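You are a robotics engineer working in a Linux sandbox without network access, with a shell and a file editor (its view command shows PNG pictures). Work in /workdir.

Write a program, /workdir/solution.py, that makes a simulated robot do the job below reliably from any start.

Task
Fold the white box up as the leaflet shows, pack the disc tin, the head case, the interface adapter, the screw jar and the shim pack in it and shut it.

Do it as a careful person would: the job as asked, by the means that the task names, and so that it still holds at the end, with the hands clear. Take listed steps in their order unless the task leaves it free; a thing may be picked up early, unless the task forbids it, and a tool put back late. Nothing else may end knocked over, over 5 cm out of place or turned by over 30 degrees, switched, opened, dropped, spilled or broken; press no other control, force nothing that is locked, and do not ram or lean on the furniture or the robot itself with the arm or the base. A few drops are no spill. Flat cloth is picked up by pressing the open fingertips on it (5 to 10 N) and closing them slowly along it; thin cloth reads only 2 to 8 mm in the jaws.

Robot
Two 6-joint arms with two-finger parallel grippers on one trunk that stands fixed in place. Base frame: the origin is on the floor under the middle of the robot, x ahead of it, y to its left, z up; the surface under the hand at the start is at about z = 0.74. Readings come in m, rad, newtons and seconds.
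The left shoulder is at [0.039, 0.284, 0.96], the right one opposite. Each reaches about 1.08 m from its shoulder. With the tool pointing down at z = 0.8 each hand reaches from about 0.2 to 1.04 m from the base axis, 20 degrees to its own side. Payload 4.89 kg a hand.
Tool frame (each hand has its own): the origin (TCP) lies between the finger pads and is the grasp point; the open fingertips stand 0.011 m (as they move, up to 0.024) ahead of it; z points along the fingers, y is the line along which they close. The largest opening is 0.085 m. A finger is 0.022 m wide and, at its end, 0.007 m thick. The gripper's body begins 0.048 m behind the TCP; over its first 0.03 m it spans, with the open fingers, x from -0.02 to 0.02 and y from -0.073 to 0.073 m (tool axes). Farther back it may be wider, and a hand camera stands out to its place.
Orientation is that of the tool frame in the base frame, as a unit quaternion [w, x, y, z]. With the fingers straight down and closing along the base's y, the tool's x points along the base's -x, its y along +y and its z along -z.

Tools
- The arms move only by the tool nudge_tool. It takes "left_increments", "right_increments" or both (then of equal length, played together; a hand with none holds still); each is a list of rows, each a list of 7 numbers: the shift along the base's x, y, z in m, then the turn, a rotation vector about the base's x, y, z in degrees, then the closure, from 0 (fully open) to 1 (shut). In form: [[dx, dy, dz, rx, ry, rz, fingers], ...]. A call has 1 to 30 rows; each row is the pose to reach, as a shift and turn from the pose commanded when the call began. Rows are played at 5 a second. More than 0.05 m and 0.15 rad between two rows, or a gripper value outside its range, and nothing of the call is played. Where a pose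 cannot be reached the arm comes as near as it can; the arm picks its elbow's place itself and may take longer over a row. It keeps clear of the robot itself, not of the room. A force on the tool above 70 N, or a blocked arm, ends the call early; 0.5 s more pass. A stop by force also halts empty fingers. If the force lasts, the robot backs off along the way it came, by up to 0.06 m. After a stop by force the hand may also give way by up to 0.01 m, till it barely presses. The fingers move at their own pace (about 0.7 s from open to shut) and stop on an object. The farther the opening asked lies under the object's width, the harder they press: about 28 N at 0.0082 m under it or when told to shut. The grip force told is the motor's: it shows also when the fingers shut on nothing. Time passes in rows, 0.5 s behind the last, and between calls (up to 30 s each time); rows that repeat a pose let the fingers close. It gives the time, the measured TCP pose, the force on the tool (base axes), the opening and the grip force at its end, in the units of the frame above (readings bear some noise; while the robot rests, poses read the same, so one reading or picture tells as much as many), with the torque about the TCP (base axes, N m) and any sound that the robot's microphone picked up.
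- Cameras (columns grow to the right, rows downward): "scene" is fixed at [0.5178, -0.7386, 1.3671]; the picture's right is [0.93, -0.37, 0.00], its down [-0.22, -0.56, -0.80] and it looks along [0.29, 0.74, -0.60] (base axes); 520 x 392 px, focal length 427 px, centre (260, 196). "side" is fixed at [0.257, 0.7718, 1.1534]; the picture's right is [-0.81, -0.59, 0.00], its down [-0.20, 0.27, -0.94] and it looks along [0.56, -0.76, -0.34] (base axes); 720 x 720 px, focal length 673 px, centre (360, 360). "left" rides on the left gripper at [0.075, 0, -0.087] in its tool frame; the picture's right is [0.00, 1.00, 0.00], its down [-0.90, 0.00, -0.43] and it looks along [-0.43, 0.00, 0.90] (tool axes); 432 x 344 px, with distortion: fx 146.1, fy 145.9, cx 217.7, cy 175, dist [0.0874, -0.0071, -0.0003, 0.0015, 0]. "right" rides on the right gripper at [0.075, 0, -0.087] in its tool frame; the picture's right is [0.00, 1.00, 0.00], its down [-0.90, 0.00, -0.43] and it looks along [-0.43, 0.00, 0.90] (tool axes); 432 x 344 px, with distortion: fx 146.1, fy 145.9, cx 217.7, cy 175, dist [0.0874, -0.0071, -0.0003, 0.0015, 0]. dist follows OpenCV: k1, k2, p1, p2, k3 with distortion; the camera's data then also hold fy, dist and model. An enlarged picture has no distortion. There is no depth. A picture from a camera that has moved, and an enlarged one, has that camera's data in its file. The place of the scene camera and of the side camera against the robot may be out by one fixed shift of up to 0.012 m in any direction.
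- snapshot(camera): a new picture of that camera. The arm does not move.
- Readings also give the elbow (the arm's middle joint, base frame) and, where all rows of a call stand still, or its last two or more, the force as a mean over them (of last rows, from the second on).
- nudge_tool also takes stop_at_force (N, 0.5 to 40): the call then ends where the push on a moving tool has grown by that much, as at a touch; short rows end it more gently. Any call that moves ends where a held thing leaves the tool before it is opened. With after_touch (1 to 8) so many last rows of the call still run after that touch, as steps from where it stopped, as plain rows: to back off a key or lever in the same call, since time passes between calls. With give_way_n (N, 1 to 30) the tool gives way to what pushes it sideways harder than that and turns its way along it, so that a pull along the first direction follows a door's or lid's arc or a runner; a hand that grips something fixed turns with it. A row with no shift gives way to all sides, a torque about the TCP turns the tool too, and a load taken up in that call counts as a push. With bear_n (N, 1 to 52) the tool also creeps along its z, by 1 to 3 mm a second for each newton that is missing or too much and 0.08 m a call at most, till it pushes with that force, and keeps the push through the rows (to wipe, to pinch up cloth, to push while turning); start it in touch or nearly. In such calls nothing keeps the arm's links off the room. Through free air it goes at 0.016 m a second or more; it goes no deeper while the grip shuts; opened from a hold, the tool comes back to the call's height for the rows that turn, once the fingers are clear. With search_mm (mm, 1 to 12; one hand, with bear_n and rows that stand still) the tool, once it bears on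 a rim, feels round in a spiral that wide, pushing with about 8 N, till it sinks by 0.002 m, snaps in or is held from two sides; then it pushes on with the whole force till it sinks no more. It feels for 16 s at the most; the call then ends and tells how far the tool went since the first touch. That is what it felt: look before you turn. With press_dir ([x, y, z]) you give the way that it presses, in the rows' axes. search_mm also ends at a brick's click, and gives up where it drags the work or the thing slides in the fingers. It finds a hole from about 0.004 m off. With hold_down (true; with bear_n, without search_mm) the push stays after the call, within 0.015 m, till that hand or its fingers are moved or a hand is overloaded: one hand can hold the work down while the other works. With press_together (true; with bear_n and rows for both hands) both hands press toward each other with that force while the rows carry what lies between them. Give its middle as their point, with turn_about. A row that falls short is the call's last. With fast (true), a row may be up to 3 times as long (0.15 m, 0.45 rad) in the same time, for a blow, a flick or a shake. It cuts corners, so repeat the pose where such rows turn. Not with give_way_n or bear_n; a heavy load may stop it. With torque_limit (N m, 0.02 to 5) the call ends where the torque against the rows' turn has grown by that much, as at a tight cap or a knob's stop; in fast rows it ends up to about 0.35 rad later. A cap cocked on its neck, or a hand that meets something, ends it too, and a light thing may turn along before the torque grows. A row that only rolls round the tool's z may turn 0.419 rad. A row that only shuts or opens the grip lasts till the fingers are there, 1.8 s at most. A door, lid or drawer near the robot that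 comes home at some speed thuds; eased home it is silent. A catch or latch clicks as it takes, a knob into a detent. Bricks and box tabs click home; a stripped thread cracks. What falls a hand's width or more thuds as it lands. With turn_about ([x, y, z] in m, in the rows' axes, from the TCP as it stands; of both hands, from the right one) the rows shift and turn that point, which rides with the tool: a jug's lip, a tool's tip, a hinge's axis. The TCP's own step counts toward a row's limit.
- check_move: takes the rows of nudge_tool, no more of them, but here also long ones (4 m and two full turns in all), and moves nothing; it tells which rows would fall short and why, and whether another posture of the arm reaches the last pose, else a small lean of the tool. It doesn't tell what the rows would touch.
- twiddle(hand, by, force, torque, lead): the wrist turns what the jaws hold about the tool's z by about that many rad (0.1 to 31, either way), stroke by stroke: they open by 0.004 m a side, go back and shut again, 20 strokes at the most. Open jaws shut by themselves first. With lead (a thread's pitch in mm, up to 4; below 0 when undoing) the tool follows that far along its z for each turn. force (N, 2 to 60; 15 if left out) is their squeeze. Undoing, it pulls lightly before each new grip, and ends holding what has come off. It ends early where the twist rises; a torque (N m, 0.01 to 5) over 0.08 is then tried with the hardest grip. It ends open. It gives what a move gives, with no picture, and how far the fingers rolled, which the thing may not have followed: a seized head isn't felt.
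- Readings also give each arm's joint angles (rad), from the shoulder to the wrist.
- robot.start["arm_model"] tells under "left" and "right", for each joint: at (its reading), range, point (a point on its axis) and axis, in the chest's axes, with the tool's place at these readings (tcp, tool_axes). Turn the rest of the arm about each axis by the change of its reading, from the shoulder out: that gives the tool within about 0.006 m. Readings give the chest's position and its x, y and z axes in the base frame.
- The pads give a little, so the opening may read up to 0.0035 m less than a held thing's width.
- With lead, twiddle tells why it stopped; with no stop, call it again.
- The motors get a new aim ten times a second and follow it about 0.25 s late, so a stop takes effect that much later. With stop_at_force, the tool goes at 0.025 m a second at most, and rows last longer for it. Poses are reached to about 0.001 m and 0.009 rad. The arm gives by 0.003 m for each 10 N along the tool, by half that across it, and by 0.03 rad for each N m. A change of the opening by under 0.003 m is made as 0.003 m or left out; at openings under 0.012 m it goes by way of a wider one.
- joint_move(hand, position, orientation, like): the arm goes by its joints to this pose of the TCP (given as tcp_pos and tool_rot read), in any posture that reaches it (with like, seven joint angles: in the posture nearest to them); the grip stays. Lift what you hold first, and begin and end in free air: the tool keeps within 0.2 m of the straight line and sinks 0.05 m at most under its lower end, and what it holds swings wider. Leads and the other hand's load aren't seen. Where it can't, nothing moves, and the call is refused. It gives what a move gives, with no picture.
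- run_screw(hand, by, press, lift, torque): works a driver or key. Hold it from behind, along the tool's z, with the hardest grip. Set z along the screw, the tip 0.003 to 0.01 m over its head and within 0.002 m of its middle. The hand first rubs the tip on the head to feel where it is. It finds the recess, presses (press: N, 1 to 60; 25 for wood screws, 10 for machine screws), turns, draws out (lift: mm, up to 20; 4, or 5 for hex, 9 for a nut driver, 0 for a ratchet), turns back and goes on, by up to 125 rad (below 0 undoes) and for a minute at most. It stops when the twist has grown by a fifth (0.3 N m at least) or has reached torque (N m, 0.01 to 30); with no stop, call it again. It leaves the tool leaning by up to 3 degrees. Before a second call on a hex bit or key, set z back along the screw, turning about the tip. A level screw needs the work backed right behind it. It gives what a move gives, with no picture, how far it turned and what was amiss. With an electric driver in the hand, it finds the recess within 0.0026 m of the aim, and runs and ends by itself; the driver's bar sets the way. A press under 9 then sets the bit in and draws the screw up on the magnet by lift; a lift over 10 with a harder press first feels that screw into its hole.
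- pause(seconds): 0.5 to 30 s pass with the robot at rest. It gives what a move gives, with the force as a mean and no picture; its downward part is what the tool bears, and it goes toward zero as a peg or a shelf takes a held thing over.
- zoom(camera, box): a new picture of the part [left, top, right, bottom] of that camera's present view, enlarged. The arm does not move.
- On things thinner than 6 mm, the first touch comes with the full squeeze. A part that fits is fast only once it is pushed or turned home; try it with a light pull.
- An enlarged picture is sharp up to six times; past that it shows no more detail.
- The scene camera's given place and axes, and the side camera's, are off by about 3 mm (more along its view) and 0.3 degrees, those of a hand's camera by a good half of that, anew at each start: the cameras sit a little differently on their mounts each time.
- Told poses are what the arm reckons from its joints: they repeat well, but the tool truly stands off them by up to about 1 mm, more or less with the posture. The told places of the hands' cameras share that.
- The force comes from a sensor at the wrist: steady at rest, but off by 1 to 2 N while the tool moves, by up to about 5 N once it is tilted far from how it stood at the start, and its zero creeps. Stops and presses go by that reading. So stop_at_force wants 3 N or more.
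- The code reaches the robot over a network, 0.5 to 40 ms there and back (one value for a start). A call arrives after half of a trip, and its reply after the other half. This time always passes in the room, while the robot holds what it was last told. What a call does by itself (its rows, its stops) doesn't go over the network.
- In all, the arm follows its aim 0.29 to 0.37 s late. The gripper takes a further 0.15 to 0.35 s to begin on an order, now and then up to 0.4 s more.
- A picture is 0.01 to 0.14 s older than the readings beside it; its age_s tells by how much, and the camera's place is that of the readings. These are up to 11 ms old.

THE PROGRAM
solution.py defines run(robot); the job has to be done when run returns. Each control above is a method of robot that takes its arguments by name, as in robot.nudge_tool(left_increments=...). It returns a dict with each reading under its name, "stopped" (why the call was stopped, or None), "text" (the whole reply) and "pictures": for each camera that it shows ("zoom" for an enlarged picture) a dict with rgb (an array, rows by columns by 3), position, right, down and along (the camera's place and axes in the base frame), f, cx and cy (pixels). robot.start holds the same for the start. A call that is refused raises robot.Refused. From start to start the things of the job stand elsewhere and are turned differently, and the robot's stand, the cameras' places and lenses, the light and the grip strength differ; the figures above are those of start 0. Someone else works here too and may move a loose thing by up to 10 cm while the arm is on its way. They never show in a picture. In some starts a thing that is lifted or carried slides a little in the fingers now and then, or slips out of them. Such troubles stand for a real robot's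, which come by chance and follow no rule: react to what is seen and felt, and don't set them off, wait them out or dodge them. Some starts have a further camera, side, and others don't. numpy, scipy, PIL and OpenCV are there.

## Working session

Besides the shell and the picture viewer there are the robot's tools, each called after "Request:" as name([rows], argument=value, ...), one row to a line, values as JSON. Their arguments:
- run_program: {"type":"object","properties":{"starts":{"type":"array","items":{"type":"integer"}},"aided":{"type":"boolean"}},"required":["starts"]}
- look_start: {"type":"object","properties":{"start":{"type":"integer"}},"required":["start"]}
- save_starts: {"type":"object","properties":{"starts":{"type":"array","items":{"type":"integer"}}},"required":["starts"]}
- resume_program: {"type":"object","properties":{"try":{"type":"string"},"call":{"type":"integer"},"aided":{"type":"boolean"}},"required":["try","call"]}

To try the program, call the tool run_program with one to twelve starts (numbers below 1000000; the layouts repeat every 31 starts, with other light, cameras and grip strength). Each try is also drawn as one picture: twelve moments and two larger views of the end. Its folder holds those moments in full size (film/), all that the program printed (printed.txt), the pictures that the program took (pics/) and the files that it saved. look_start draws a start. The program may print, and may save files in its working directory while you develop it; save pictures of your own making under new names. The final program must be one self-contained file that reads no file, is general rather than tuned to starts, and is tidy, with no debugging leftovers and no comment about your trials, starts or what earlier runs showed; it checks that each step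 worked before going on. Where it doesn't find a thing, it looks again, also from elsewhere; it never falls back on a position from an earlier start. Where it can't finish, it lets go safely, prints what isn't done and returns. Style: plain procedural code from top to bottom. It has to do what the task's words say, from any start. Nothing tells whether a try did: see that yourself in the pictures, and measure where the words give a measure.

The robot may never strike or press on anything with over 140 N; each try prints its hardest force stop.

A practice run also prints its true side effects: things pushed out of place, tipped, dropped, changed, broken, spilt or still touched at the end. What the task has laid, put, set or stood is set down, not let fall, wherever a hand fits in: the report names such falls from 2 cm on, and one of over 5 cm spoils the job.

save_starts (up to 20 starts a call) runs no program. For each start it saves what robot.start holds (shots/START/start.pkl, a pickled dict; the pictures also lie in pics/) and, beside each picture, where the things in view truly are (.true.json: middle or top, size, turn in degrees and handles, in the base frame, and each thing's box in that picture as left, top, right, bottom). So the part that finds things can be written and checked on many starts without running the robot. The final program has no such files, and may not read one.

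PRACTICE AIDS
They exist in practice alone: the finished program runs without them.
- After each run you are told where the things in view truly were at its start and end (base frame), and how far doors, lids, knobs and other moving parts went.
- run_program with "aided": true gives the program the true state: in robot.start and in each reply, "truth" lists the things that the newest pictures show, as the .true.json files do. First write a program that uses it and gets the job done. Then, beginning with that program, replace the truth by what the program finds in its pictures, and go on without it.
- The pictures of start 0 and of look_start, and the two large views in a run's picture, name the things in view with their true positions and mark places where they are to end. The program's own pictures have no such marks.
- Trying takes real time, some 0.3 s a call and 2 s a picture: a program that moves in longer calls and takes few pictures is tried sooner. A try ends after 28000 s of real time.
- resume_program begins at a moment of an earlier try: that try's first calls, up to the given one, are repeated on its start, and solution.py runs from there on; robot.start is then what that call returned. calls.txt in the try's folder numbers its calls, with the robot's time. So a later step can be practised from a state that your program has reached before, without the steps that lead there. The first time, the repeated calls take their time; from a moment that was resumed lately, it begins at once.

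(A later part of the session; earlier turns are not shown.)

```bash
cd /workdir; cat mk.sh; wc -l src/*; cat src/a_core.py src/dev_head.py
```

```text
#!/bin/bash
# ./mk.sh [extra.py] : dev build with logging
cd /workdir/src; cat a_core.py dev_head.py b_vision.py c_parts.py d_fold.py e_main.py "$@" > ../solution.py; python3 -m py_compile ../solution.py
  208 src/a_core.py
  324 src/b_vision.py
  263 src/c_parts.py
  410 src/d_fold.py
   32 src/dev_head.py
  142 src/e_main.py
   31 src/x_data.py
 1410 total
"""Fold the white box, pack the five kit parts in it and shut it.

Lengths are in mm and angles in degrees. The work frame is the robot's base frame lifted to the
bench top, and mirrored where the blank lies the other way round, so that the box's front always
faces the hand F and its lid the hand B. The box frame has its origin in the middle of the box's
floor, y toward the lid and x away from the robot.
"""
import re
from types import SimpleNamespace

import cv2
import numpy as np
from scipy.optimize import least_squares
from scipy.spatial.transform import Rotation

F, B = -1, 1
X, Y, UP = np.eye(3)
DOWN = np.diag([-1.0, 1.0, -1.0])
BENCH_TOP = np.array([0, 0, 740.0])
OPEN, SHUT = 85.0, 0.0
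LENS = np.array([75.0, 0, -87])
TIP = (0, 0, 24)
TIP_CORNERS = np.array([[x, y, z] for x in (-11.0, 11.0) for y, z in ((-6, 24), (6, 24), (-13, 18), (13, 18))])

S = SimpleNamespace()


class Failed(Exception):
    """A step that could not be done."""


# ---------------------------------------------------------------- geometry

def unit(v):
    return np.asarray(v, float) / np.linalg.norm(v)


def turn(axis, degrees):
    return Rotation.from_rotvec(np.radians(degrees) * axis).as_matrix()


def blend(R0, R1, share):
    return Rotation.from_rotvec(Rotation.from_matrix(R1 @ R0.T).as_rotvec() * share).as_matrix() @ R0


def angle_between(R0, R1):
    return np.degrees(Rotation.from_matrix(R1 @ R0.T).magnitude())


def heading(azimuth):
    return turn(UP, azimuth) @ X


def rise(u, degrees):
    """The level direction u, raised by an angle."""
    return u * np.cos(np.radians(degrees)) + UP * np.sin(np.radians(degrees))


def orient(z, x):
    z = unit(z)
    x = unit(x - z * (z @ x))
    return np.stack([x, np.cross(z, x), z], 1)


def lean(azimuth, tilt, camera=-1):
    """Tool with its wrist leaning toward an azimuth, the camera on its upper (1) or lower (-1) side."""
    u = heading(azimuth)
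    return orient(-rise(u, 90 - tilt), camera * rise(u, 180 - tilt))


def slant(azimuth, tilt, camera=1):
    """Like lean, but rolled so that the fingers' flat side lies along a crease that runs in y."""
    z = -rise(heading(azimuth), 90 - tilt)
    x = np.cross(z, Y)
    return orient(z, camera * x * np.sign(x[2]))


def upper_tip(R):
    return 11 * np.sign(R[2, 0]), 0, 24


def lower_tip(R):
    return -11 * np.sign(R[2, 0]), 0, 24


def tip_length(width):
    """How far the fingertips stand ahead of the TCP at an opening."""
    return np.sqrt(57 ** 2 - max(width / 2 - 6, 0) ** 2) - 33


def joints(hand, p, R):
    """The wrist's bend and roll for a pose, the arm's stretch (1 is straight) and the wrist's radius."""
    wrist = p - 242 * R[:, 2] - [60, 420 * hand, 220]
    radius = np.hypot(*wrist[:2])
    u = heading(np.degrees(np.arctan2(wrist[1], wrist[0]) + hand * np.arcsin(min(1, 134 / radius))))
    link = unit(np.cross(R[:, 2], np.cross(UP, u)))
    end = wrist - 100 * link
    roll = np.degrees(np.arctan2(np.cross(link, R[:, 0]) @ R[:, 2], -link @ R[:, 0]))
    return roll, np.hypot(end @ u, end[2]) / 817, radius


def reachable(hand, p, R):
    roll, stretch, radius = joints(hand, p, R)
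    return abs(roll) < 168 and stretch < 0.985 and radius > 305


# ---------------------------------------------------------------- readings and moves

def side(hand):
    return 'left' if hand * S.mirror[1] > 0 else 'right'


def pose(hand):
    w, x, y, z = S.reply[side(hand) + '_tool_rot']
    R = Rotation.from_quat([x, y, z, w]).as_matrix() * np.outer(S.mirror, S.mirror)
    return 1000 * S.mirror * S.reply[side(hand) + '_tcp_pos'] - BENCH_TOP, R


def force(hand):
    """The force on the tool, in the box's axes."""
    return S.axes.T @ (S.mirror * S.reply[side(hand) + '_ft_force'])


def opening(hand):
    return 1000 * S.reply[side(hand) + '_opening']


def set_box(x, y, yaw):
    S.box = np.array([x, y, yaw])
    S.origin, S.axes = np.array([x, y, 0.0]), turn(UP, yaw)


def at(P, R, point=TIP, width=None):
    """The waypoint that puts a point of the tool on P; P and R are in the box frame."""
    return S.origin + S.axes @ (np.asarray(P, float) - R @ point), S.axes @ R, width


def shifted(hand, shift, width=None):
    return pose(hand)[0] + S.axes @ shift, None, width


def jaws(width):
    return None, None, width


def rows_for(paths, step):
    """Cut the hands' waypoints (position, orientation, opening; None keeps one) into rows of equal number."""
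    last = {hand: (*pose(hand), S.width[side(hand)]) for hand in paths}
    rows = {hand: [] for hand in paths}
    for points in zip(*paths.values()):
        goal = {hand: [old if new is None else new for old, new in zip(last[hand], point)]
                for hand, point in zip(paths, points)}
        count = max(max(np.linalg.norm(goal[hand][0] - last[hand][0]) / step,
                        angle_between(last[hand][1], goal[hand][1]) / 8.3, 1) for hand in paths)
        for hand, (p, R, width) in goal.items():
            for t in np.linspace(0, 1, int(np.ceil(count)) + 1)[1:]:
                rows[hand].append((last[hand][0] + t * (p - last[hand][0]), blend(last[hand][1], R, t), width))
        last = goal
    return rows


def increment(base, row):
    shift = S.mirror * (row[0] - base[0]) / 1000
    rotation = Rotation.from_matrix(row[1] @ base[1].T * np.outer(S.mirror, S.mirror)).as_rotvec()
    return [float(v) for v in (*shift, *np.degrees(rotation), np.clip(1 - row[2] / OPEN, 0, 1))]


def play(paths, step=45, carrying=False, **options):
    """Move the hands through their waypoints, `step` mm a row. Returns why it was stopped, or None."""
    rows = rows_for(paths, step)
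    base = {hand: pose(hand) for hand in paths}
    done, total = 0, len(next(iter(rows.values())))
    while done < total:
        count = min(30, total - done)
        while any(angle_between(base[hand][1], row[1]) > 165 for hand in rows for row in rows[hand][done:done + count]):
            count -= 1
        increments = {side(hand) + '_increments': [increment(base[hand], row) for row in rows[hand][done:done + count]]
                      for hand in rows}
        S.reply = S.robot.nudge_tool(**increments, **options)
        S.clicks += sum(line.count('click') for line in S.reply['text'].split('\n') if line.startswith('heard'))
        stopped = S.reply['stopped']
        if stopped:
            count = max(1, min(count, int(re.search(r'row (\d+)|$', S.reply['text']).group(1) or count) - 1))
        for hand in rows:
            S.width[side(hand)] = rows[hand][done + count - 1][2]
            base[hand] = pose(hand) if stopped else rows[hand][done + count - 1]
        if stopped and (carrying or 'held thing left' not in stopped):
            return stopped
        done += count
    return None


def wait(seconds):
    S.reply = S.robot.pause(seconds=seconds)


def flight(hand, p, R, width=None, height=200):
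    """Waypoints to a pose by way of a safe height, rolling the wrist within its range."""
    p0, R0 = pose(hand)
    high0 = p0 - R0[:, 2] * max(0, height - p0[2]) / max(0.5, -R0[2, 2])
    high = p - R[:, 2] * max(0, height - p[2]) / max(0.5, -R[2, 2])
    roll = joints(hand, high, R)[0] - joints(hand, high0, R0)[0]
    halfway = blend(R0 @ turn(UP, -roll / 2), R @ turn(UP, roll / 2), 0.5)
    return [(high0, R0, None), ((high0 + high) / 2, halfway, width), (high, R, width), (p, R, width)]


def park(*hands):
    play({hand: flight(hand, np.array([560, 400 * hand, 260.0]), DOWN) for hand in hands})


# ---- DEV ONLY
import pickle
_log=open('log.txt','w')
def log(*a): _log.write(' '.join(map(str,a))+'\n'); _log.flush()
np.set_printoptions(suppress=True,precision=1,linewidth=200)
T={}; PICS=[]
class Spy:
    def __init__(s,r):
        s.r=r; s.start=r.start; s.Refused=r.Refused; s.n=0; s.take(r.start)
    def take(s,r):
        for t in r.get('truth',[]) or []: T[t['name']]=dict(t,n=s.n)
    def __getattr__(s,k):
        def f(**kw):
            r=getattr(s.r,k)(**kw); s.n+=1; s.take(r)
            ex=[l for l in r['text'].split('\n') if not l.startswith(('time_s','left_','right_','chest','left joints','right joints','stops so far'))]
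            if k in('nudge_tool','pause') and (ex or r['stopped']): log('  #',s.n,str(ex)[:220])
            if k in('zoom','snapshot'): PICS.append(dict(n=s.n,k=k,kw=kw,reply={a:b for a,b in {**S.reply,**r}.items() if a!='truth'},truth={a:dict(b) for a,b in T.items()},tag=getattr(S,'tag',''),state=(S.mirror.copy(),S.box.copy())))
            return r
        return f
def dump(): pickle.dump(PICS,open('pics.pkl','wb'))
def true_box():
    b=T['white box']; return 1000*b['centre'][0],1000*b['centre'][1]*S.mirror[1],(b['yaw'] if S.mirror[1]>0 else (180-b['yaw']+180)%360-180)
def angles():
    b=T.get('white box')
    if not b: return ''
    return '%s t%s '%(np.round(true_box()).astype(int),b['tilt'])+','.join('%s %.0f%s'%(''.join(w[0].upper()+w[1:2] for w in n[10:].split()),t['now'],'' if t['n']>=S.robot.n-1 else '?') for n,t in sorted(T.items()) if 'now' in t and abs(t['now'])>1.9 and not any(k in n for k in getattr(S,'hide',())))
def show(tag,*hs):
    s='[%d] %s'%(S.robot.n,tag)
    for h in hs: s+=' %s%s F%s w%.1f'%('FB'[h>0],np.round(S.axes.T@(pose(h)[0]-S.origin)).astype(int),np.round(force(h)).astype(int),opening(h))
    log(s,angles())
```

```bash
cd /workdir; cat src/b_vision.py
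```

```text
# ---------------------------------------------------------------- pictures

def as_view(hand, data):
    """A picture of a hand's camera: its colours, and the camera's data in the work frame."""
    rgb = np.asarray(data['rgb'], np.float32)
    logs = np.log(cv2.GaussianBlur(rgb, (0, 0), 1.0) + 8)
    light = (rgb.mean(2) / 255) ** 2.2
    view = SimpleNamespace(
        side=side(hand), tool=pose(hand)[1], size=np.array(rgb.shape[1::-1]),
        planes=np.dstack([logs[..., 0] - logs[..., 1], logs[..., 2] - logs[..., 1], light]),
        told_place=1000 * S.mirror * data['position'] - BENCH_TOP,
        told_axes=S.mirror * [data['right'], data['down'], data['along']],
        focal=np.array([data['f'], data.get('fy', data['f'])]), centre=np.array([data['cx'], data['cy']]),
        dist=data.get('dist', np.zeros(5)))
    apply_mount(view)
    return view


def apply_mount(view):
    """Correct a view's camera by what is known of its shift (mm) and twist (mrad) on the hand."""
    shift, twist = S.mount[view.side].reshape(2, 3) @ view.tool.T
    view.place = view.told_place + shift
    view.axes = view.told_axes @ Rotation.from_rotvec(twist / 1000).as_matrix().T


def project(view, P):
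    d = (P - view.place) @ view.axes.T
    x, y = d[..., 0] / np.maximum(d[..., 2], 1), d[..., 1] / np.maximum(d[..., 2], 1)
    k1, k2, p1, p2, _ = view.dist
    r2 = np.minimum(x * x + y * y, 6)
    k = 1 + k1 * r2 + k2 * r2 ** 2
    return view.centre + view.focal * np.stack([x * k + 2 * p1 * x * y + p2 * (r2 + 2 * x * x),
                                                y * k + 2 * p2 * x * y + p1 * (r2 + 2 * y * y)], -1)


def sample(view, P):
    """Redness, blueness (both against the bench's) and brightness at points; NaN where they are out of sight."""
    pixels = project(view, P).reshape(-1, P.shape[-2], 2).astype(np.float32) - 0.5
    values = cv2.remap(view.planes, pixels[..., 0], pixels[..., 1], cv2.INTER_LINEAR,
                       borderValue=(np.nan,) * 3).reshape(P.shape)
    ray = (P - view.place) @ view.tool
    values[ray[..., 0] < -0.55 * ray[..., 2]] = np.nan
    return values - [*S.bench_colour[view.side], 0]


def look(hand, spots, radius):
    """Enlarged pictures of the squares around some spots."""
    wait(0.5)
    whole = as_view(hand, S.robot.snapshot(camera=side(hand))['pictures'][side(hand)])
    views = []
    for spot in spots:
        pixels = project(whole, spot + radius * np.array([X + Y, X - Y, Y - X, -X - Y]))
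        low, high = np.clip(pixels.min(0), 0, whole.size), np.clip(pixels.max(0), 0, whole.size)
        if min(high - low) > 16:
            reply = S.robot.zoom(camera=side(hand), box=[int(v) for v in (*low, *high)])
            views.append(as_view(hand, reply['pictures']['zoom']))
    return views


def grid(x0, x1, y0, y1, cell, z):
    xs, ys = np.meshgrid(np.arange(x0, x1, cell), np.arange(y0, y1, cell), indexing='ij')
    return np.dstack([xs, ys, np.full(xs.shape, z)]).astype(float)


def is_bench(colours):
    return np.hypot(colours[..., 0], colours[..., 1]) < 0.085


def is_grey(colours):
    return np.hypot(colours[..., 0] + 0.13, colours[..., 1] - 0.135) < 0.095


def disc(radius):
    return cv2.getStructuringElement(cv2.MORPH_ELLIPSE, (2 * int(radius) + 1,) * 2)


def clearance(taken, cell):
    """Each cell's distance from the nearest taken one."""
    return cell * cv2.distanceTransform((~taken).astype(np.uint8), cv2.DIST_L2, 5)


def trace(view, points, normals, reach):
    """Where something pale ends near each point, along its normal. Returns which were found, and where."""
    offsets = np.arange(-reach - 2, reach + 2.01, 0.25)
    across = np.cross(normals, UP)[:, None, None] * np.linspace(-2, 2, 5)[:, None, None]
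    colours = sample(view, points[:, None, None] + across + normals[:, None, None] * offsets[:, None]).mean(1)
    light = np.nan_to_num(colours[..., 2], nan=1)
    inner, outer = light[:, :-16], light[:, 16:]
    drop = np.where(is_grey(colours[:, :-16]) & (outer > 0.05 * inner), light[:, 5:-11] - light[:, 11:-5], 0)
    best = drop.argmax(1)
    rows = np.arange(len(points))
    weights = np.maximum(drop - 0.5 * drop.max(1, keepdims=True), 0) * (abs(np.arange(drop.shape[1]) - best[:, None]) < 9)
    edge = (weights @ offsets[8:-8]) / (weights.sum(1) + 1e-9)
    found = (np.isfinite(colours).all((1, 2)) & (outer[rows, best] < 0.75 * inner[rows, best])
             & (drop[rows, best] > 0.1 * inner[rows, best]) & (abs(edge) < reach - 0.7))
    return found, points + normals * edge[:, None]


# ---------------------------------------------------------------- finding the box

HALF_BLANK = np.array([(0, -177), (30, -177), (31, -180), (64, -180), (65, -177), (81.5, -177), (84, -132.5),
                       (123, -132.5), (132.7, -114), (134.7, -75), (134.7, 75), (132.7, 108), (123, 128), (82, 130),
                       (98, 140), (122, 176), (122, 246), (82, 261), (77, 267), (65, 307.5), (0, 307.5)])
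BLANK = np.vstack([HALF_BLANK, HALF_BLANK[-2:0:-1] * [-1, 1]])
FRONT_EDGES = [((3, -177), (25, -177)), ((35, -180.3), (60, -180.3)), ((81.4, -173), (83.5, -137))]
SIDE_EDGES = [((94, -133.2), (119, -133.2)), ((132.7, -110), (132.7, -80)), ((134.7, -70), (134.7, 70)),
              ((132.7, 80), (132.7, 104))]
LID_EDGES = [((122, 180), (122, 242)), ((116, 247.6), (88, 258.6)), ((75.5, 272), (66.7, 303)), ((60, 307.5), (3, 307.5))]
WALL_FEET = [((3, -78.2), (82, -78.2)), ((88, -70), (88, 65))]


def edge_points(edges):
    """Points and outward normals along straight edges of the box and along their mirror images."""
    points, normals = [], []
    for a, b in np.array(edges, float):
        along = np.linspace(a, b, int(np.linalg.norm(b - a) / 6) + 2)
        for flip in (np.array([1, 1]), np.array([-1, 1])):
            points += [(*(flip * p), 0) for p in along]
            normals += [(*(flip * unit([b[1] - a[1], a[0] - b[0]])), 0)] * len(along)
    return np.array(points), np.array(normals)


def edge_errors(change, sightings):
    """How far the sighted edges lie off the box's, after a change of the box's place and of the two mounts."""
    box, errors = S.box + change[:3], []
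    for view, where, points, normals in sightings:
        shift, twist = (change[3:9] if view.side == 'left' else change[9:]).reshape(2, 3) @ view.tool.T
        place, ray = view.place + shift, where - view.place
        ray = ray + np.cross(twist / 1000, ray)
        where = place + ray * (where[:, 2:] - place[2]) / ray[:, 2:]
        errors.append((((where - [box[0], box[1], 0]) @ turn(UP, box[2]) - points) * normals).sum(1))
    return np.concatenate(errors)


def fit_box(views, edges, reach=10, calibrate=False):
    """Correct the box's place by edges that lie on the bench. Returns whether enough of them were seen and fit.

    Views from several poses of both hands can correct the cameras' mounts as well.
    """
    points, normals = edge_points(edges)
    free = 15 if calibrate else 3
    for width in (reach, 7, 5):
        sightings = []
        for view in views:
            apply_mount(view)
            P, N = S.origin + points @ S.axes.T, normals @ S.axes.T
            facing = ((view.place - P) * N).sum(1) > 0
            P[:, 2] = np.where(facing, 0, 3)
            found, where = trace(view, P, N, width)
            found &= facing | (edges is not WALL_FEET)
            sightings.append((view, where[found], points[found], normals[found]))
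        if sum(len(sighting[1]) for sighting in sightings) < 25:
            return False
        mounts = np.r_[S.mount['left'], S.mount['right']]

        def cost(q):
            change = np.r_[q, np.zeros(15 - free)]
            errors = edge_errors(change, sightings)
            return np.r_[0.25 * errors / np.sqrt(1 + abs(errors) / 0.5), 0.02 * q[:3], 0.45 * (mounts + change[3:])]

        change = np.r_[least_squares(cost, np.zeros(free), ftol=1e-4).x, np.zeros(15 - free)]
        good = abs(edge_errors(change, sightings)) < 1.5
        S.fit = edge_errors(change, sightings), sightings  #D
        set_box(*(S.box + change[:3]))
        S.mount = dict(zip(('left', 'right'), (mounts + change[3:]).reshape(2, 6)))
    support = abs(np.concatenate([sighting[3] for sighting in sightings])[good]).sum(0)
    return good.mean() > 0.6 and min(support[:2]) > 8


# ---------------------------------------------------------------- surveying the bench

CELL = 4
MAP = grid(500, 1200, -640, 640, CELL, 0)


def map_index(P):
    cells = np.round((np.asarray(P)[..., :2] - MAP[0, 0, :2]) / CELL).astype(int)
    return tuple(np.moveaxis(np.clip(cells, 0, np.array(MAP.shape[:2]) - 1), -1, 0))


def footprint(outline):
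    """The map's cells inside an outline that is given in the work frame."""
    corners = np.round((outline[:, :2] - MAP[0, 0, :2]) / CELL)[:, ::-1].astype(np.int32)
    return cv2.fillPoly(np.zeros(MAP.shape[:2], np.uint8), [corners], 1) > 0


def blank_outline(box):
    return box[:2] + BLANK @ turn(UP, box[2])[:2, :2].T


def learn_bench_colour(views):
    """The bench is the brownest thing that covers much of the view."""
    for name in {view.side for view in views}:
        S.bench_colour[name] = np.zeros(2)
        colours = np.concatenate([sample(view, MAP[30:110, 40:-40]).reshape(-1, 3) for view in views if view.side == name])
        colours = colours[np.isfinite(colours[:, 0]), :2]
        brown = colours[:, 0] - colours[:, 1]
        S.bench_colour[name] = np.median(colours[abs(brown - np.percentile(brown, 75)) < 0.08], 0)


def bench_edge(views):
    """The bench's near edge as the line x = slope * y + offset."""
    strip, points = grid(480, 720, -480, 480, 2, 0)[:, ::5], []
    for view in views:
        colours = sample(view, strip)
        inside = cv2.blur(is_bench(colours).astype(np.float32), (1, 6))
        outside = cv2.blur((colours[..., 1] - colours[..., 0] > 0.13).astype(np.float32), (1, 6))
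        step = inside[6:] + outside[:-6]
        points += [strip[row + 3, column, :2] - [1, 0] for column, row in enumerate(step.argmax(0))
                   if step[row, column] > 1.6 and inside[:row, column].max(initial=0) < 0.6]
    if len(points) < 20:
        return None
    x, y = np.transpose(points)
    near = abs(x - np.median(x)) < 25
    for limit in (10, 5, 3):
        line = np.polyfit(y[near], x[near], 1)
        near = abs(x - np.polyval(line, y)) < limit
    return line


def match_blank(pale):
    """The place and turn at which the blank's outline fits a map of pale (1) and brown (-1) cells best."""
    best, size = (-np.inf,), 86
    padded = np.pad(pale.astype(np.float32), size)
    for yaw in range(-180, 180, 2):
        corners = np.round(size + blank_outline(np.array([0, 0, yaw])) / CELL)[:, ::-1].astype(np.int32)
        inside = cv2.fillPoly(np.zeros((2 * size + 1,) * 2, np.float32), [corners], 1)
        scores = cv2.matchTemplate(padded, inside - 2 * (cv2.dilate(inside, disc(4)) - inside), cv2.TM_CCORR)
        cell = np.unravel_index(scores.argmax(), scores.shape)
        best = max(best, (scores[cell], *MAP[cell][:2], yaw))
    return best[1:]


def map_bench(views):
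    """Find the bench's edge, the blank and the free bench in the views. Returns whether it did."""
    learn_bench_colour(views)
    colours = np.array([sample(view, MAP) for view in views])
    bench, grey = is_bench(colours).any(0), is_grey(colours).any(0)
    S.edge = bench_edge(views)
    if S.edge is None:
        return False
    set_box(*match_blank((1.0 * grey - bench) * (MAP[..., 0] > np.polyval(S.edge, MAP[..., 1]))))
    if not fit_box(views, FRONT_EDGES + SIDE_EDGES + LID_EDGES, 14, calibrate=True):
        return False
    S.edge = bench_edge(views)
    bench |= clearance(footprint(blank_outline(S.box)), CELL) < 8
    bench &= MAP[..., 0] > np.polyval(S.edge, MAP[..., 1])
    S.bench = cv2.morphologyEx(bench.astype(np.uint8), cv2.MORPH_CLOSE, disc(1)) > 0
    return True


# ---------------------------------------------------------------- finding the parts

def part(name, size, level, colour, place, tilt, grips):
    return SimpleNamespace(name=name, size=size, level=level, colour=colour, place=place, tilt=tilt, grips=grips)


# size: length, width, height; level: the middle height of its coloured body; colour: a test on redness and
# blueness; place and tilt: where it goes in the box and how far the tool leans there, to clear the lid and the
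# front wall; grips: whether the jaws may close along (0) or across (90) it there; round parts have none.
PARTS = [
    part('screw jar', (32, 32, 21), 17, lambda r, b: (r < -0.35) & (b < 0.05) & (b > r), (-47, 30), 25, ()),
    part('shim pack', (42, 24, 16), 8, lambda r, b: (r > 0.22) & (b > -0.15) & (b < 0.02 + 0.45 * r), (0, 30), 25, (90,)),
    part('interface adapter', (46, 32, 16), 8, lambda r, b: (r < -0.15) & (b > 0.31), (47, 28), 25, (90,)),
    part('disc tin', (53, 53, 17), 17, None, (-36, -24), 15, ()),
    part('head case', (48, 36, 18), 15, lambda r, b: (r > 0.08) & (b > 0.13) & (b > 0.55 * r), (38, -30), 15, (0,)),
]


def coloured_blobs(thing, view, cells, colours):
    """Blobs of a part's colour and about its size, as (misfit, x, y, yaw)."""
    mask = cv2.morphologyEx(thing.colour(colours[..., 0], colours[..., 1]).astype(np.uint8), cv2.MORPH_OPEN, disc(1))
    hidden = clearance(np.isnan(colours[..., 0]), 1) < 3
    blobs = []
    for contour in cv2.findContours(cv2.morphologyEx(mask, cv2.MORPH_CLOSE, disc(8)), cv2.RETR_EXTERNAL,
                                    cv2.CHAIN_APPROX_NONE)[0]:
        columns, rows = contour[:, 0].T
        (x, y), sides, yaw = cv2.minAreaRect(cells[rows, columns, :2].astype(np.float32))
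        excess = np.sort(sides)[::-1] + 1 - thing.size[:2]
        slope = np.hypot(*(view.place[:2] - [x, y])) / view.place[2]
        if excess.min() > -7 and excess.max() < 7 + 16 * slope and not hidden[rows, columns].any():
            blobs.append((abs(excess).sum() + 10 * slope, x, y, yaw + 90 * (sides[1] > sides[0])))
    return blobs


def grey_discs(thing, view, cells, colours):
    """Grey discs of the tin's size, as (misfit, x, y, yaw)."""
    radius = thing.size[0] / 2
    core, ring = np.pad(disc(radius - 4), 14), disc(radius + 10) - np.pad(disc(radius + 4), 6)
    grey = is_grey(colours).astype(np.float32)
    around = np.where(is_bench(colours), 0, np.float32(1))
    scores = cv2.filter2D(grey, -1, core / core.sum()) - cv2.filter2D(around, -1, ring / ring.sum())
    cell = np.unravel_index(scores.argmax(), scores.shape)
    if scores[cell] < 0.55:
        return []
    centre = cells[cell]
    normals = np.array([heading(azimuth) for azimuth in range(0, 360, 10)])
    for _ in range(2):
        found, where = trace(view, centre + radius * normals, normals, 7)
        found &= (normals @ (view.place - centre) < 0.1 * view.place[2])
        if found.sum() < 10:
            return []
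        centre = np.r_[least_squares(lambda c: np.hypot(*(where[found, :2] - c).T) - radius, centre[:2],
                                     loss='soft_l1', f_scale=0.5).x, centre[2]]
    errors = abs(np.hypot(*(where[found] - centre)[:, :2].T) - radius)
    return [(20 * (1 - scores[cell]), *centre[:2], 0)] if np.median(errors) < 1.2 else []


def find_part(thing, views, floor=0):
    """The part's x, y and yaw in the view that shows it best, or None."""
    found = []
    for view in views:
        corners = (np.array([[0, 0], [1, 0], [0, 1], [1, 1]]) * view.size - view.centre) / view.focal
        rays = np.c_[corners, np.ones(4)] @ view.axes
        ends = view.place[:2] + rays[:, :2] * view.place[2] / np.maximum(-rays[:, 2:], 0.3)
        low, high = np.maximum(ends.min(0), MAP[0, 0, :2]), np.minimum(ends.max(0), MAP[-1, -1, :2])
        if min(high - low) > 40:
            cells = grid(low[0], high[0], low[1], high[1], 1, floor + thing.level)
            found += (coloured_blobs if thing.colour else grey_discs)(thing, view, cells, sample(view, cells))
    bench = clearance(S.bench, CELL)
    found = [blob for blob in found if bench[map_index(blob[1:3])] < 45]
    return np.array(min(found)[1:]) if found else None
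```

```bash
cd /workdir; cat src/c_parts.py
```

```text
# ---------------------------------------------------------------- what is where

def survey_views(spread):
    views = []
    for tilt, x in ((5, 700), (24, 980)):
        R = turn(Y, -tilt) @ DOWN
        play({hand: flight(hand, np.array([670, spread * hand, 475]) - R @ LENS, R, OPEN, 260) for hand in (F, B)})
        for hand in (F, B):
            views += look(hand, [np.array([x, y * hand, 0]) for y in (130, 430)], 190)
    return views


def note_parts(views, things):
    for thing in things:
        S.parts[thing.name] = find_part(thing, views)
        log('   found',thing.name,S.parts[thing.name],T.get(thing.name,{}).get('centre'),T.get(thing.name,{}).get('yaw'))  #D
    return all(S.parts[thing.name] is not None for thing in things)


def survey_bench():
    """Find the flat blank and all parts; mirror the work frame if the blank's front faces the left hand."""
    views = []
    for spread in (210, 340, 170, 420):
        views += survey_views(spread)
        if not map_bench(views):
            views = []
        elif abs((S.box[2] + 180) % 360 - 180) > 90:
            S.mirror, views = S.mirror * [1, -1, 1], []
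            S.mount = {name: np.zeros(6) for name in S.mount}
        elif note_parts(views, PARTS):
            log('survey',S.box,np.round(true_box()) if T else '',S.edge)  #D
            return
    raise Failed('the blank and the five parts were not all found')


def search_part(thing):
    """Look over the whole bench for a part that is no longer where it was seen."""
    for spread in (210, 340, 420):
        views = survey_views(spread)
        if note_parts(views, [thing]):
            park(F, B)
            return
    raise Failed(f'the {thing.name} was not found')


def room(waypoint, width, but=None):
    """The gap that the gripper keeps at a pose from the leaflet and from the parts, except one."""
    half, tip = width / 2, tip_length(width)
    outline = [(x, y, z) for x in (-11, 11) for y, z in ((half, tip), (half + 13, tip - 6), (half + 29, tip - 49))]
    outline += [(-20, 73, -66), (20, 73, -66), (100, 20, -86), (100, 20, -126), (-58, 20, -83)]
    P = waypoint[0] + np.vstack([outline, np.multiply(outline, [1, -1, 1])]) @ waypoint[1].T
    gaps = [S.from_leaflet[map_index(P - 0.4 * P[:, 2:] * X)].min() - CELL]
    for thing in PARTS:
        where, low = S.parts.get(thing.name), P[P[:, 2] < 26]
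        if thing is not but and where is not None and len(low):
            gaps.append(np.hypot(*(low[:, :2] - where[:2]).T).min() - np.hypot(*thing.size[:2]) / (2 if thing.grips else 2.83))
    return min(gaps)


# ---------------------------------------------------------------- picking and placing

def grasp_pose(thing, grasp, x, y, azimuth, floor=0):
    """The pose that holds a part which stands at x, y, with the fingertips just above the floor."""
    R = lean(azimuth, grasp.tilt)
    level, tilt = 0.65 * thing.size[2], np.radians(grasp.tilt)
    ahead = tip_length(grasp.width) - (level - 3.5 - 11 * np.sin(tilt)) / np.cos(tilt)
    return np.array([x, y, floor + level]) - ahead * R[:, 2], R


def plan_grasp(thing, to_pack):
    """The best way to take a part, or None. To pack it, the tilt and the side of the grip are given."""
    x, y, yaw = S.parts[thing.name]
    hand, options = B if y > 0 else F, []
    home = np.degrees(np.arctan2(420 * hand - y, 60 - x)) % 360
    if not thing.grips:
        ways = [(home + off, thing.size[0], 0, 0) for off in range(-80, 81, 20)]
    else:
        ways = [(yaw + grip + 90 + flip + skew, thing.size[grip // 90], abs(skew), grip not in thing.grips)
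                for grip in (thing.grips if to_pack else (0, 90)) for flip in (0, 180)
                for skew in ((0,) if to_pack else (0, -12, 12, -24, 24))]
    for azimuth, width, skew, awkward in ways:
        off = abs((azimuth - home + 180) % 360 - 180)
        for tilt in ((thing.tilt,) if to_pack else (10, 25, 33, 40)):
            grasp = SimpleNamespace(hand=hand, azimuth=azimuth % 360, tilt=tilt, width=width,
                                    wide=min(OPEN, width + 16 + 0.6 * skew + 5 * awkward))
            goal = grasp_pose(thing, grasp, x, y, azimuth)
            gap = room(goal, grasp.wide, thing)
            if off < 100 and gap > 2 and reachable(hand, *goal):
                options.append((0.1 * off + tilt + 3 * skew + 25 * awkward - 2 * min(gap, 12), len(options), grasp))
    return min(options)[2] if options else None


def holds(grasp):
    return -5 < opening(grasp.hand) - grasp.width < 7


def pick(thing, to_pack):
    """Take a part from the bench and lift it a little. Returns the grasp, or None if there is no way to take it."""
    for _ in range(7):
        grasp = plan_grasp(thing, to_pack)
        if grasp is None:
            return None
        hand, expected = grasp.hand, S.parts[thing.name]
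        p, R = grasp_pose(thing, grasp, *expected[:2], grasp.azimuth)
        play({hand: flight(hand, p - 120 * R[:, 2], R, grasp.wide, 230)})
        if not note_parts(look(hand, [np.r_[expected[:2], 10]], 80), [thing]):
            search_part(thing)
            continue
        where = S.parts[thing.name]
        turned = (where[2] - expected[2] + 90) % 180 - 90
        if np.hypot(*(where - expected)[:2]) > 8 or abs(turned) > 8:
            continue
        grasp.azimuth += turned
        p, R = grasp_pose(thing, grasp, *where[:2], grasp.azimuth)
        play({hand: [(p - 32 * R[:, 2], R, None)]}, step=25)
        if not play({hand: [(p, R, None)]}, step=5, stop_at_force=7):
            play({hand: [jaws(SHUT)] * 2})
            show('gripped '+thing.name,hand)  #D
            if holds(grasp) and not play({hand: [(p + 38 * UP, R, None)]}, step=12, carrying=True) and holds(grasp):
                return grasp
        show('missed '+thing.name,hand)  #D
        play({hand: [jaws(grasp.wide), (p - 60 * R[:, 2], R, None)]}, step=25)
    raise Failed(f'the {thing.name} could not be picked up')


def set_down(grasp, goal):
    """Lower what is held till it stands. Returns how far above the goal that was, or None if it slipped out."""
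    hand, (p, R) = grasp.hand, goal
    if play({hand: [(p + 24 * UP, R, None)]}, step=15, carrying=True):
        return None
    play({hand: [(p - 2 * UP, R, None)]}, step=3, carrying=True, stop_at_force=4)
    show('lowered %.1f'%(pose(hand)[0][2] - p[2]),hand)  #D
    return pose(hand)[0][2] - p[2] if holds(grasp) else None


def let_go(grasp, height):
    play({grasp.hand: [jaws(grasp.width + 9)] * 2 + [shifted(grasp.hand, height * UP)]}, step=20)


def parking_spot(hand):
    """A free spot on the hand's side of the bench, away from the folding."""
    free = (clearance(~S.bench, CELL) > 50) & (S.from_work > 58) & (MAP[..., 1] * hand > 0)
    for where in S.parts.values():
        if where is not None:
            free &= np.hypot(*np.moveaxis(MAP[..., :2] - where[:2], -1, 0)) > 92
    if not free.any():
        raise Failed('there is no free spot on the bench')
    spots = MAP[free]
    return spots[np.argmin(np.hypot(*(spots[:, :2] - [760, 340 * hand]).T))]


def set_aside(thing):
    """Move a part to a spot where it is out of the way and easy to reach."""
    grasp = pick(thing, to_pack=False)
    if grasp is None:
        raise Failed(f'the {thing.name} cannot be reached')
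    x, y, _ = parking_spot(grasp.hand)
    p, R = grasp_pose(thing, grasp, x, y, 180)
    arrived = (not play({grasp.hand: [(p + 38 * UP, R, None)]}, step=25, carrying=True)
               and set_down(grasp, (p, R)) is not None)
    let_go(grasp, 80)
    S.parts[thing.name] = np.array([x, y, S.parts[thing.name][2] + 180 - grasp.azimuth])
    if not arrived:
        search_part(thing)


# ---------------------------------------------------------------- bringing the blank to the bench's edge

def work_place():
    """Where the box is folded: its near side hangs over the bench's edge, so that a finger gets under it."""
    return np.array([S.edge[1] + 58, 0, -np.degrees(np.arctan(S.edge[0]))])


def carry_path():
    offset = work_place() - S.box
    count = int(max(np.hypot(*offset[:2]) / 12, abs(offset[2]) / 3)) + 2
    return np.linspace(S.box, work_place(), count)[1:]


def map_work_area():
    """Mark what the blank and the hands will sweep over, and how far each cell is from the leaflet."""
    swept = footprint(np.array([(500, -195), (1200, -135), (1200, 255), (830, 255), (790, 330), (500, 330)]))
    for box in [S.box, *carry_path()]:
        ends = np.array([(-60, -205), (60, -205), (60, 332), (-60, 332)]) @ turn(UP, box[2])[:2, :2].T
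        swept |= footprint(blank_outline(box)) | footprint(box[:2] + ends)
    S.from_work = clearance(swept, CELL)
    bulky = (clearance(S.bench, CELL) > 42) & (MAP[..., 0] > 850)
    S.from_leaflet = clearance((clearance(bulky, CELL) < 62) & ~S.bench, CELL)


def parts_in_the_way():
    return [thing for thing in PARTS if S.from_work[map_index(S.parts[thing.name])] < 38]


def clamp_pose(hand, width, tilt, gap, z):
    """Open fingertips at the blank's end, `gap` beyond it."""
    end = 307.5 if hand == B else -180.3 if width > 60 else -177
    return at([0, end + hand * gap, z], lean(-90 * hand, tilt), (6, 0, tip_length(width) + 1), width)


def choose_clamp(hand):
    """The widest, most upright clamp that stays in reach, on the bench and clear of the leaflet."""
    options = []
    for width, tilt in ((OPEN, 0), (OPEN, 12), (40, 0), (40, 12), (40, 24)):
        goal = clamp_pose(hand, width, tilt, 10, 0)
        on_bench = goal[0][0] - abs(goal[1][0, 1]) * width / 2 > np.polyval(S.edge, goal[0][1]) + 8
        options.append((reachable(hand, *goal[:2]), min(room(goal, width), 3), on_bench, -len(options), width, tilt))
    return max(options)[-2:]


def carry_blank():
    """Hold the blank lightly between the fingertips of both hands, end to end, and slide it to the work place."""
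    clamp = {hand: choose_clamp(hand) for hand in (F, B)}
    log('clamp',clamp)  #D
    play({hand: flight(hand, *clamp_pose(hand, *clamp[hand], 10, 110)) for hand in (F, B)})
    expected = S.box
    views = look(F, [S.origin + S.axes @ [0, -110, 0]], 140) + look(B, [S.origin + S.axes @ [0, 230, 0]], 140)
    if not fit_box(views, FRONT_EDGES + SIDE_EDGES + LID_EDGES) or abs(S.box - expected).max() > 6:
        log('blank moved',expected,S.box)  #D
        return
    play({hand: [clamp_pose(hand, *clamp[hand], 10, 7)] for hand in (F, B)}, step=25)
    level = {}
    for hand in (F, B):
        goal = clamp_pose(hand, *clamp[hand], 10, -2)
        play({hand: [goal]}, step=1, stop_at_force=3)
        level[hand] = np.clip(pose(hand)[0][2] - goal[0][2] - 1.3, -1, 1.5)
    gap = 5
    play({hand: [clamp_pose(hand, *clamp[hand], gap, level[hand])] for hand in (F, B)}, step=3)
    idle = force(B)[1] - force(F)[1]
    show('down %.1f %.1f'%(level[F],level[B]),F,B)  #D
    while force(B)[1] - force(F)[1] - idle < 7 and gap > -6:
        gap -= 1
        play({hand: [clamp_pose(hand, *clamp[hand], gap, level[hand])] for hand in (F, B)})
    show('clamped %d'%gap,F,B)  #D
    if gap > -6:
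        paths = {F: [], B: []}
        for box in carry_path():
            set_box(*box)
            for hand in paths:
                paths[hand].append(clamp_pose(hand, *clamp[hand], gap, level[hand]))
        play(paths)
        show('carried',F,B)  #D
    play({hand: [clamp_pose(hand, *clamp[hand], 10, z) for z in (2, 90)] for hand in (F, B)}, step=30)


def prepare():
    """Clear the work area and bring the blank there."""
    for _ in range(8):
        survey_bench()
        map_work_area()
        in_the_way = parts_in_the_way()
        if not in_the_way and (abs(work_place() - S.box) < [4.5, 20, 2]).all():
            return
        if in_the_way:
            park(F, B)
        for thing in in_the_way:
            set_aside(thing)
            park(F, B)
        if not in_the_way:
            carry_blank()
    raise Failed('the blank could not be brought to the edge of the bench')
```

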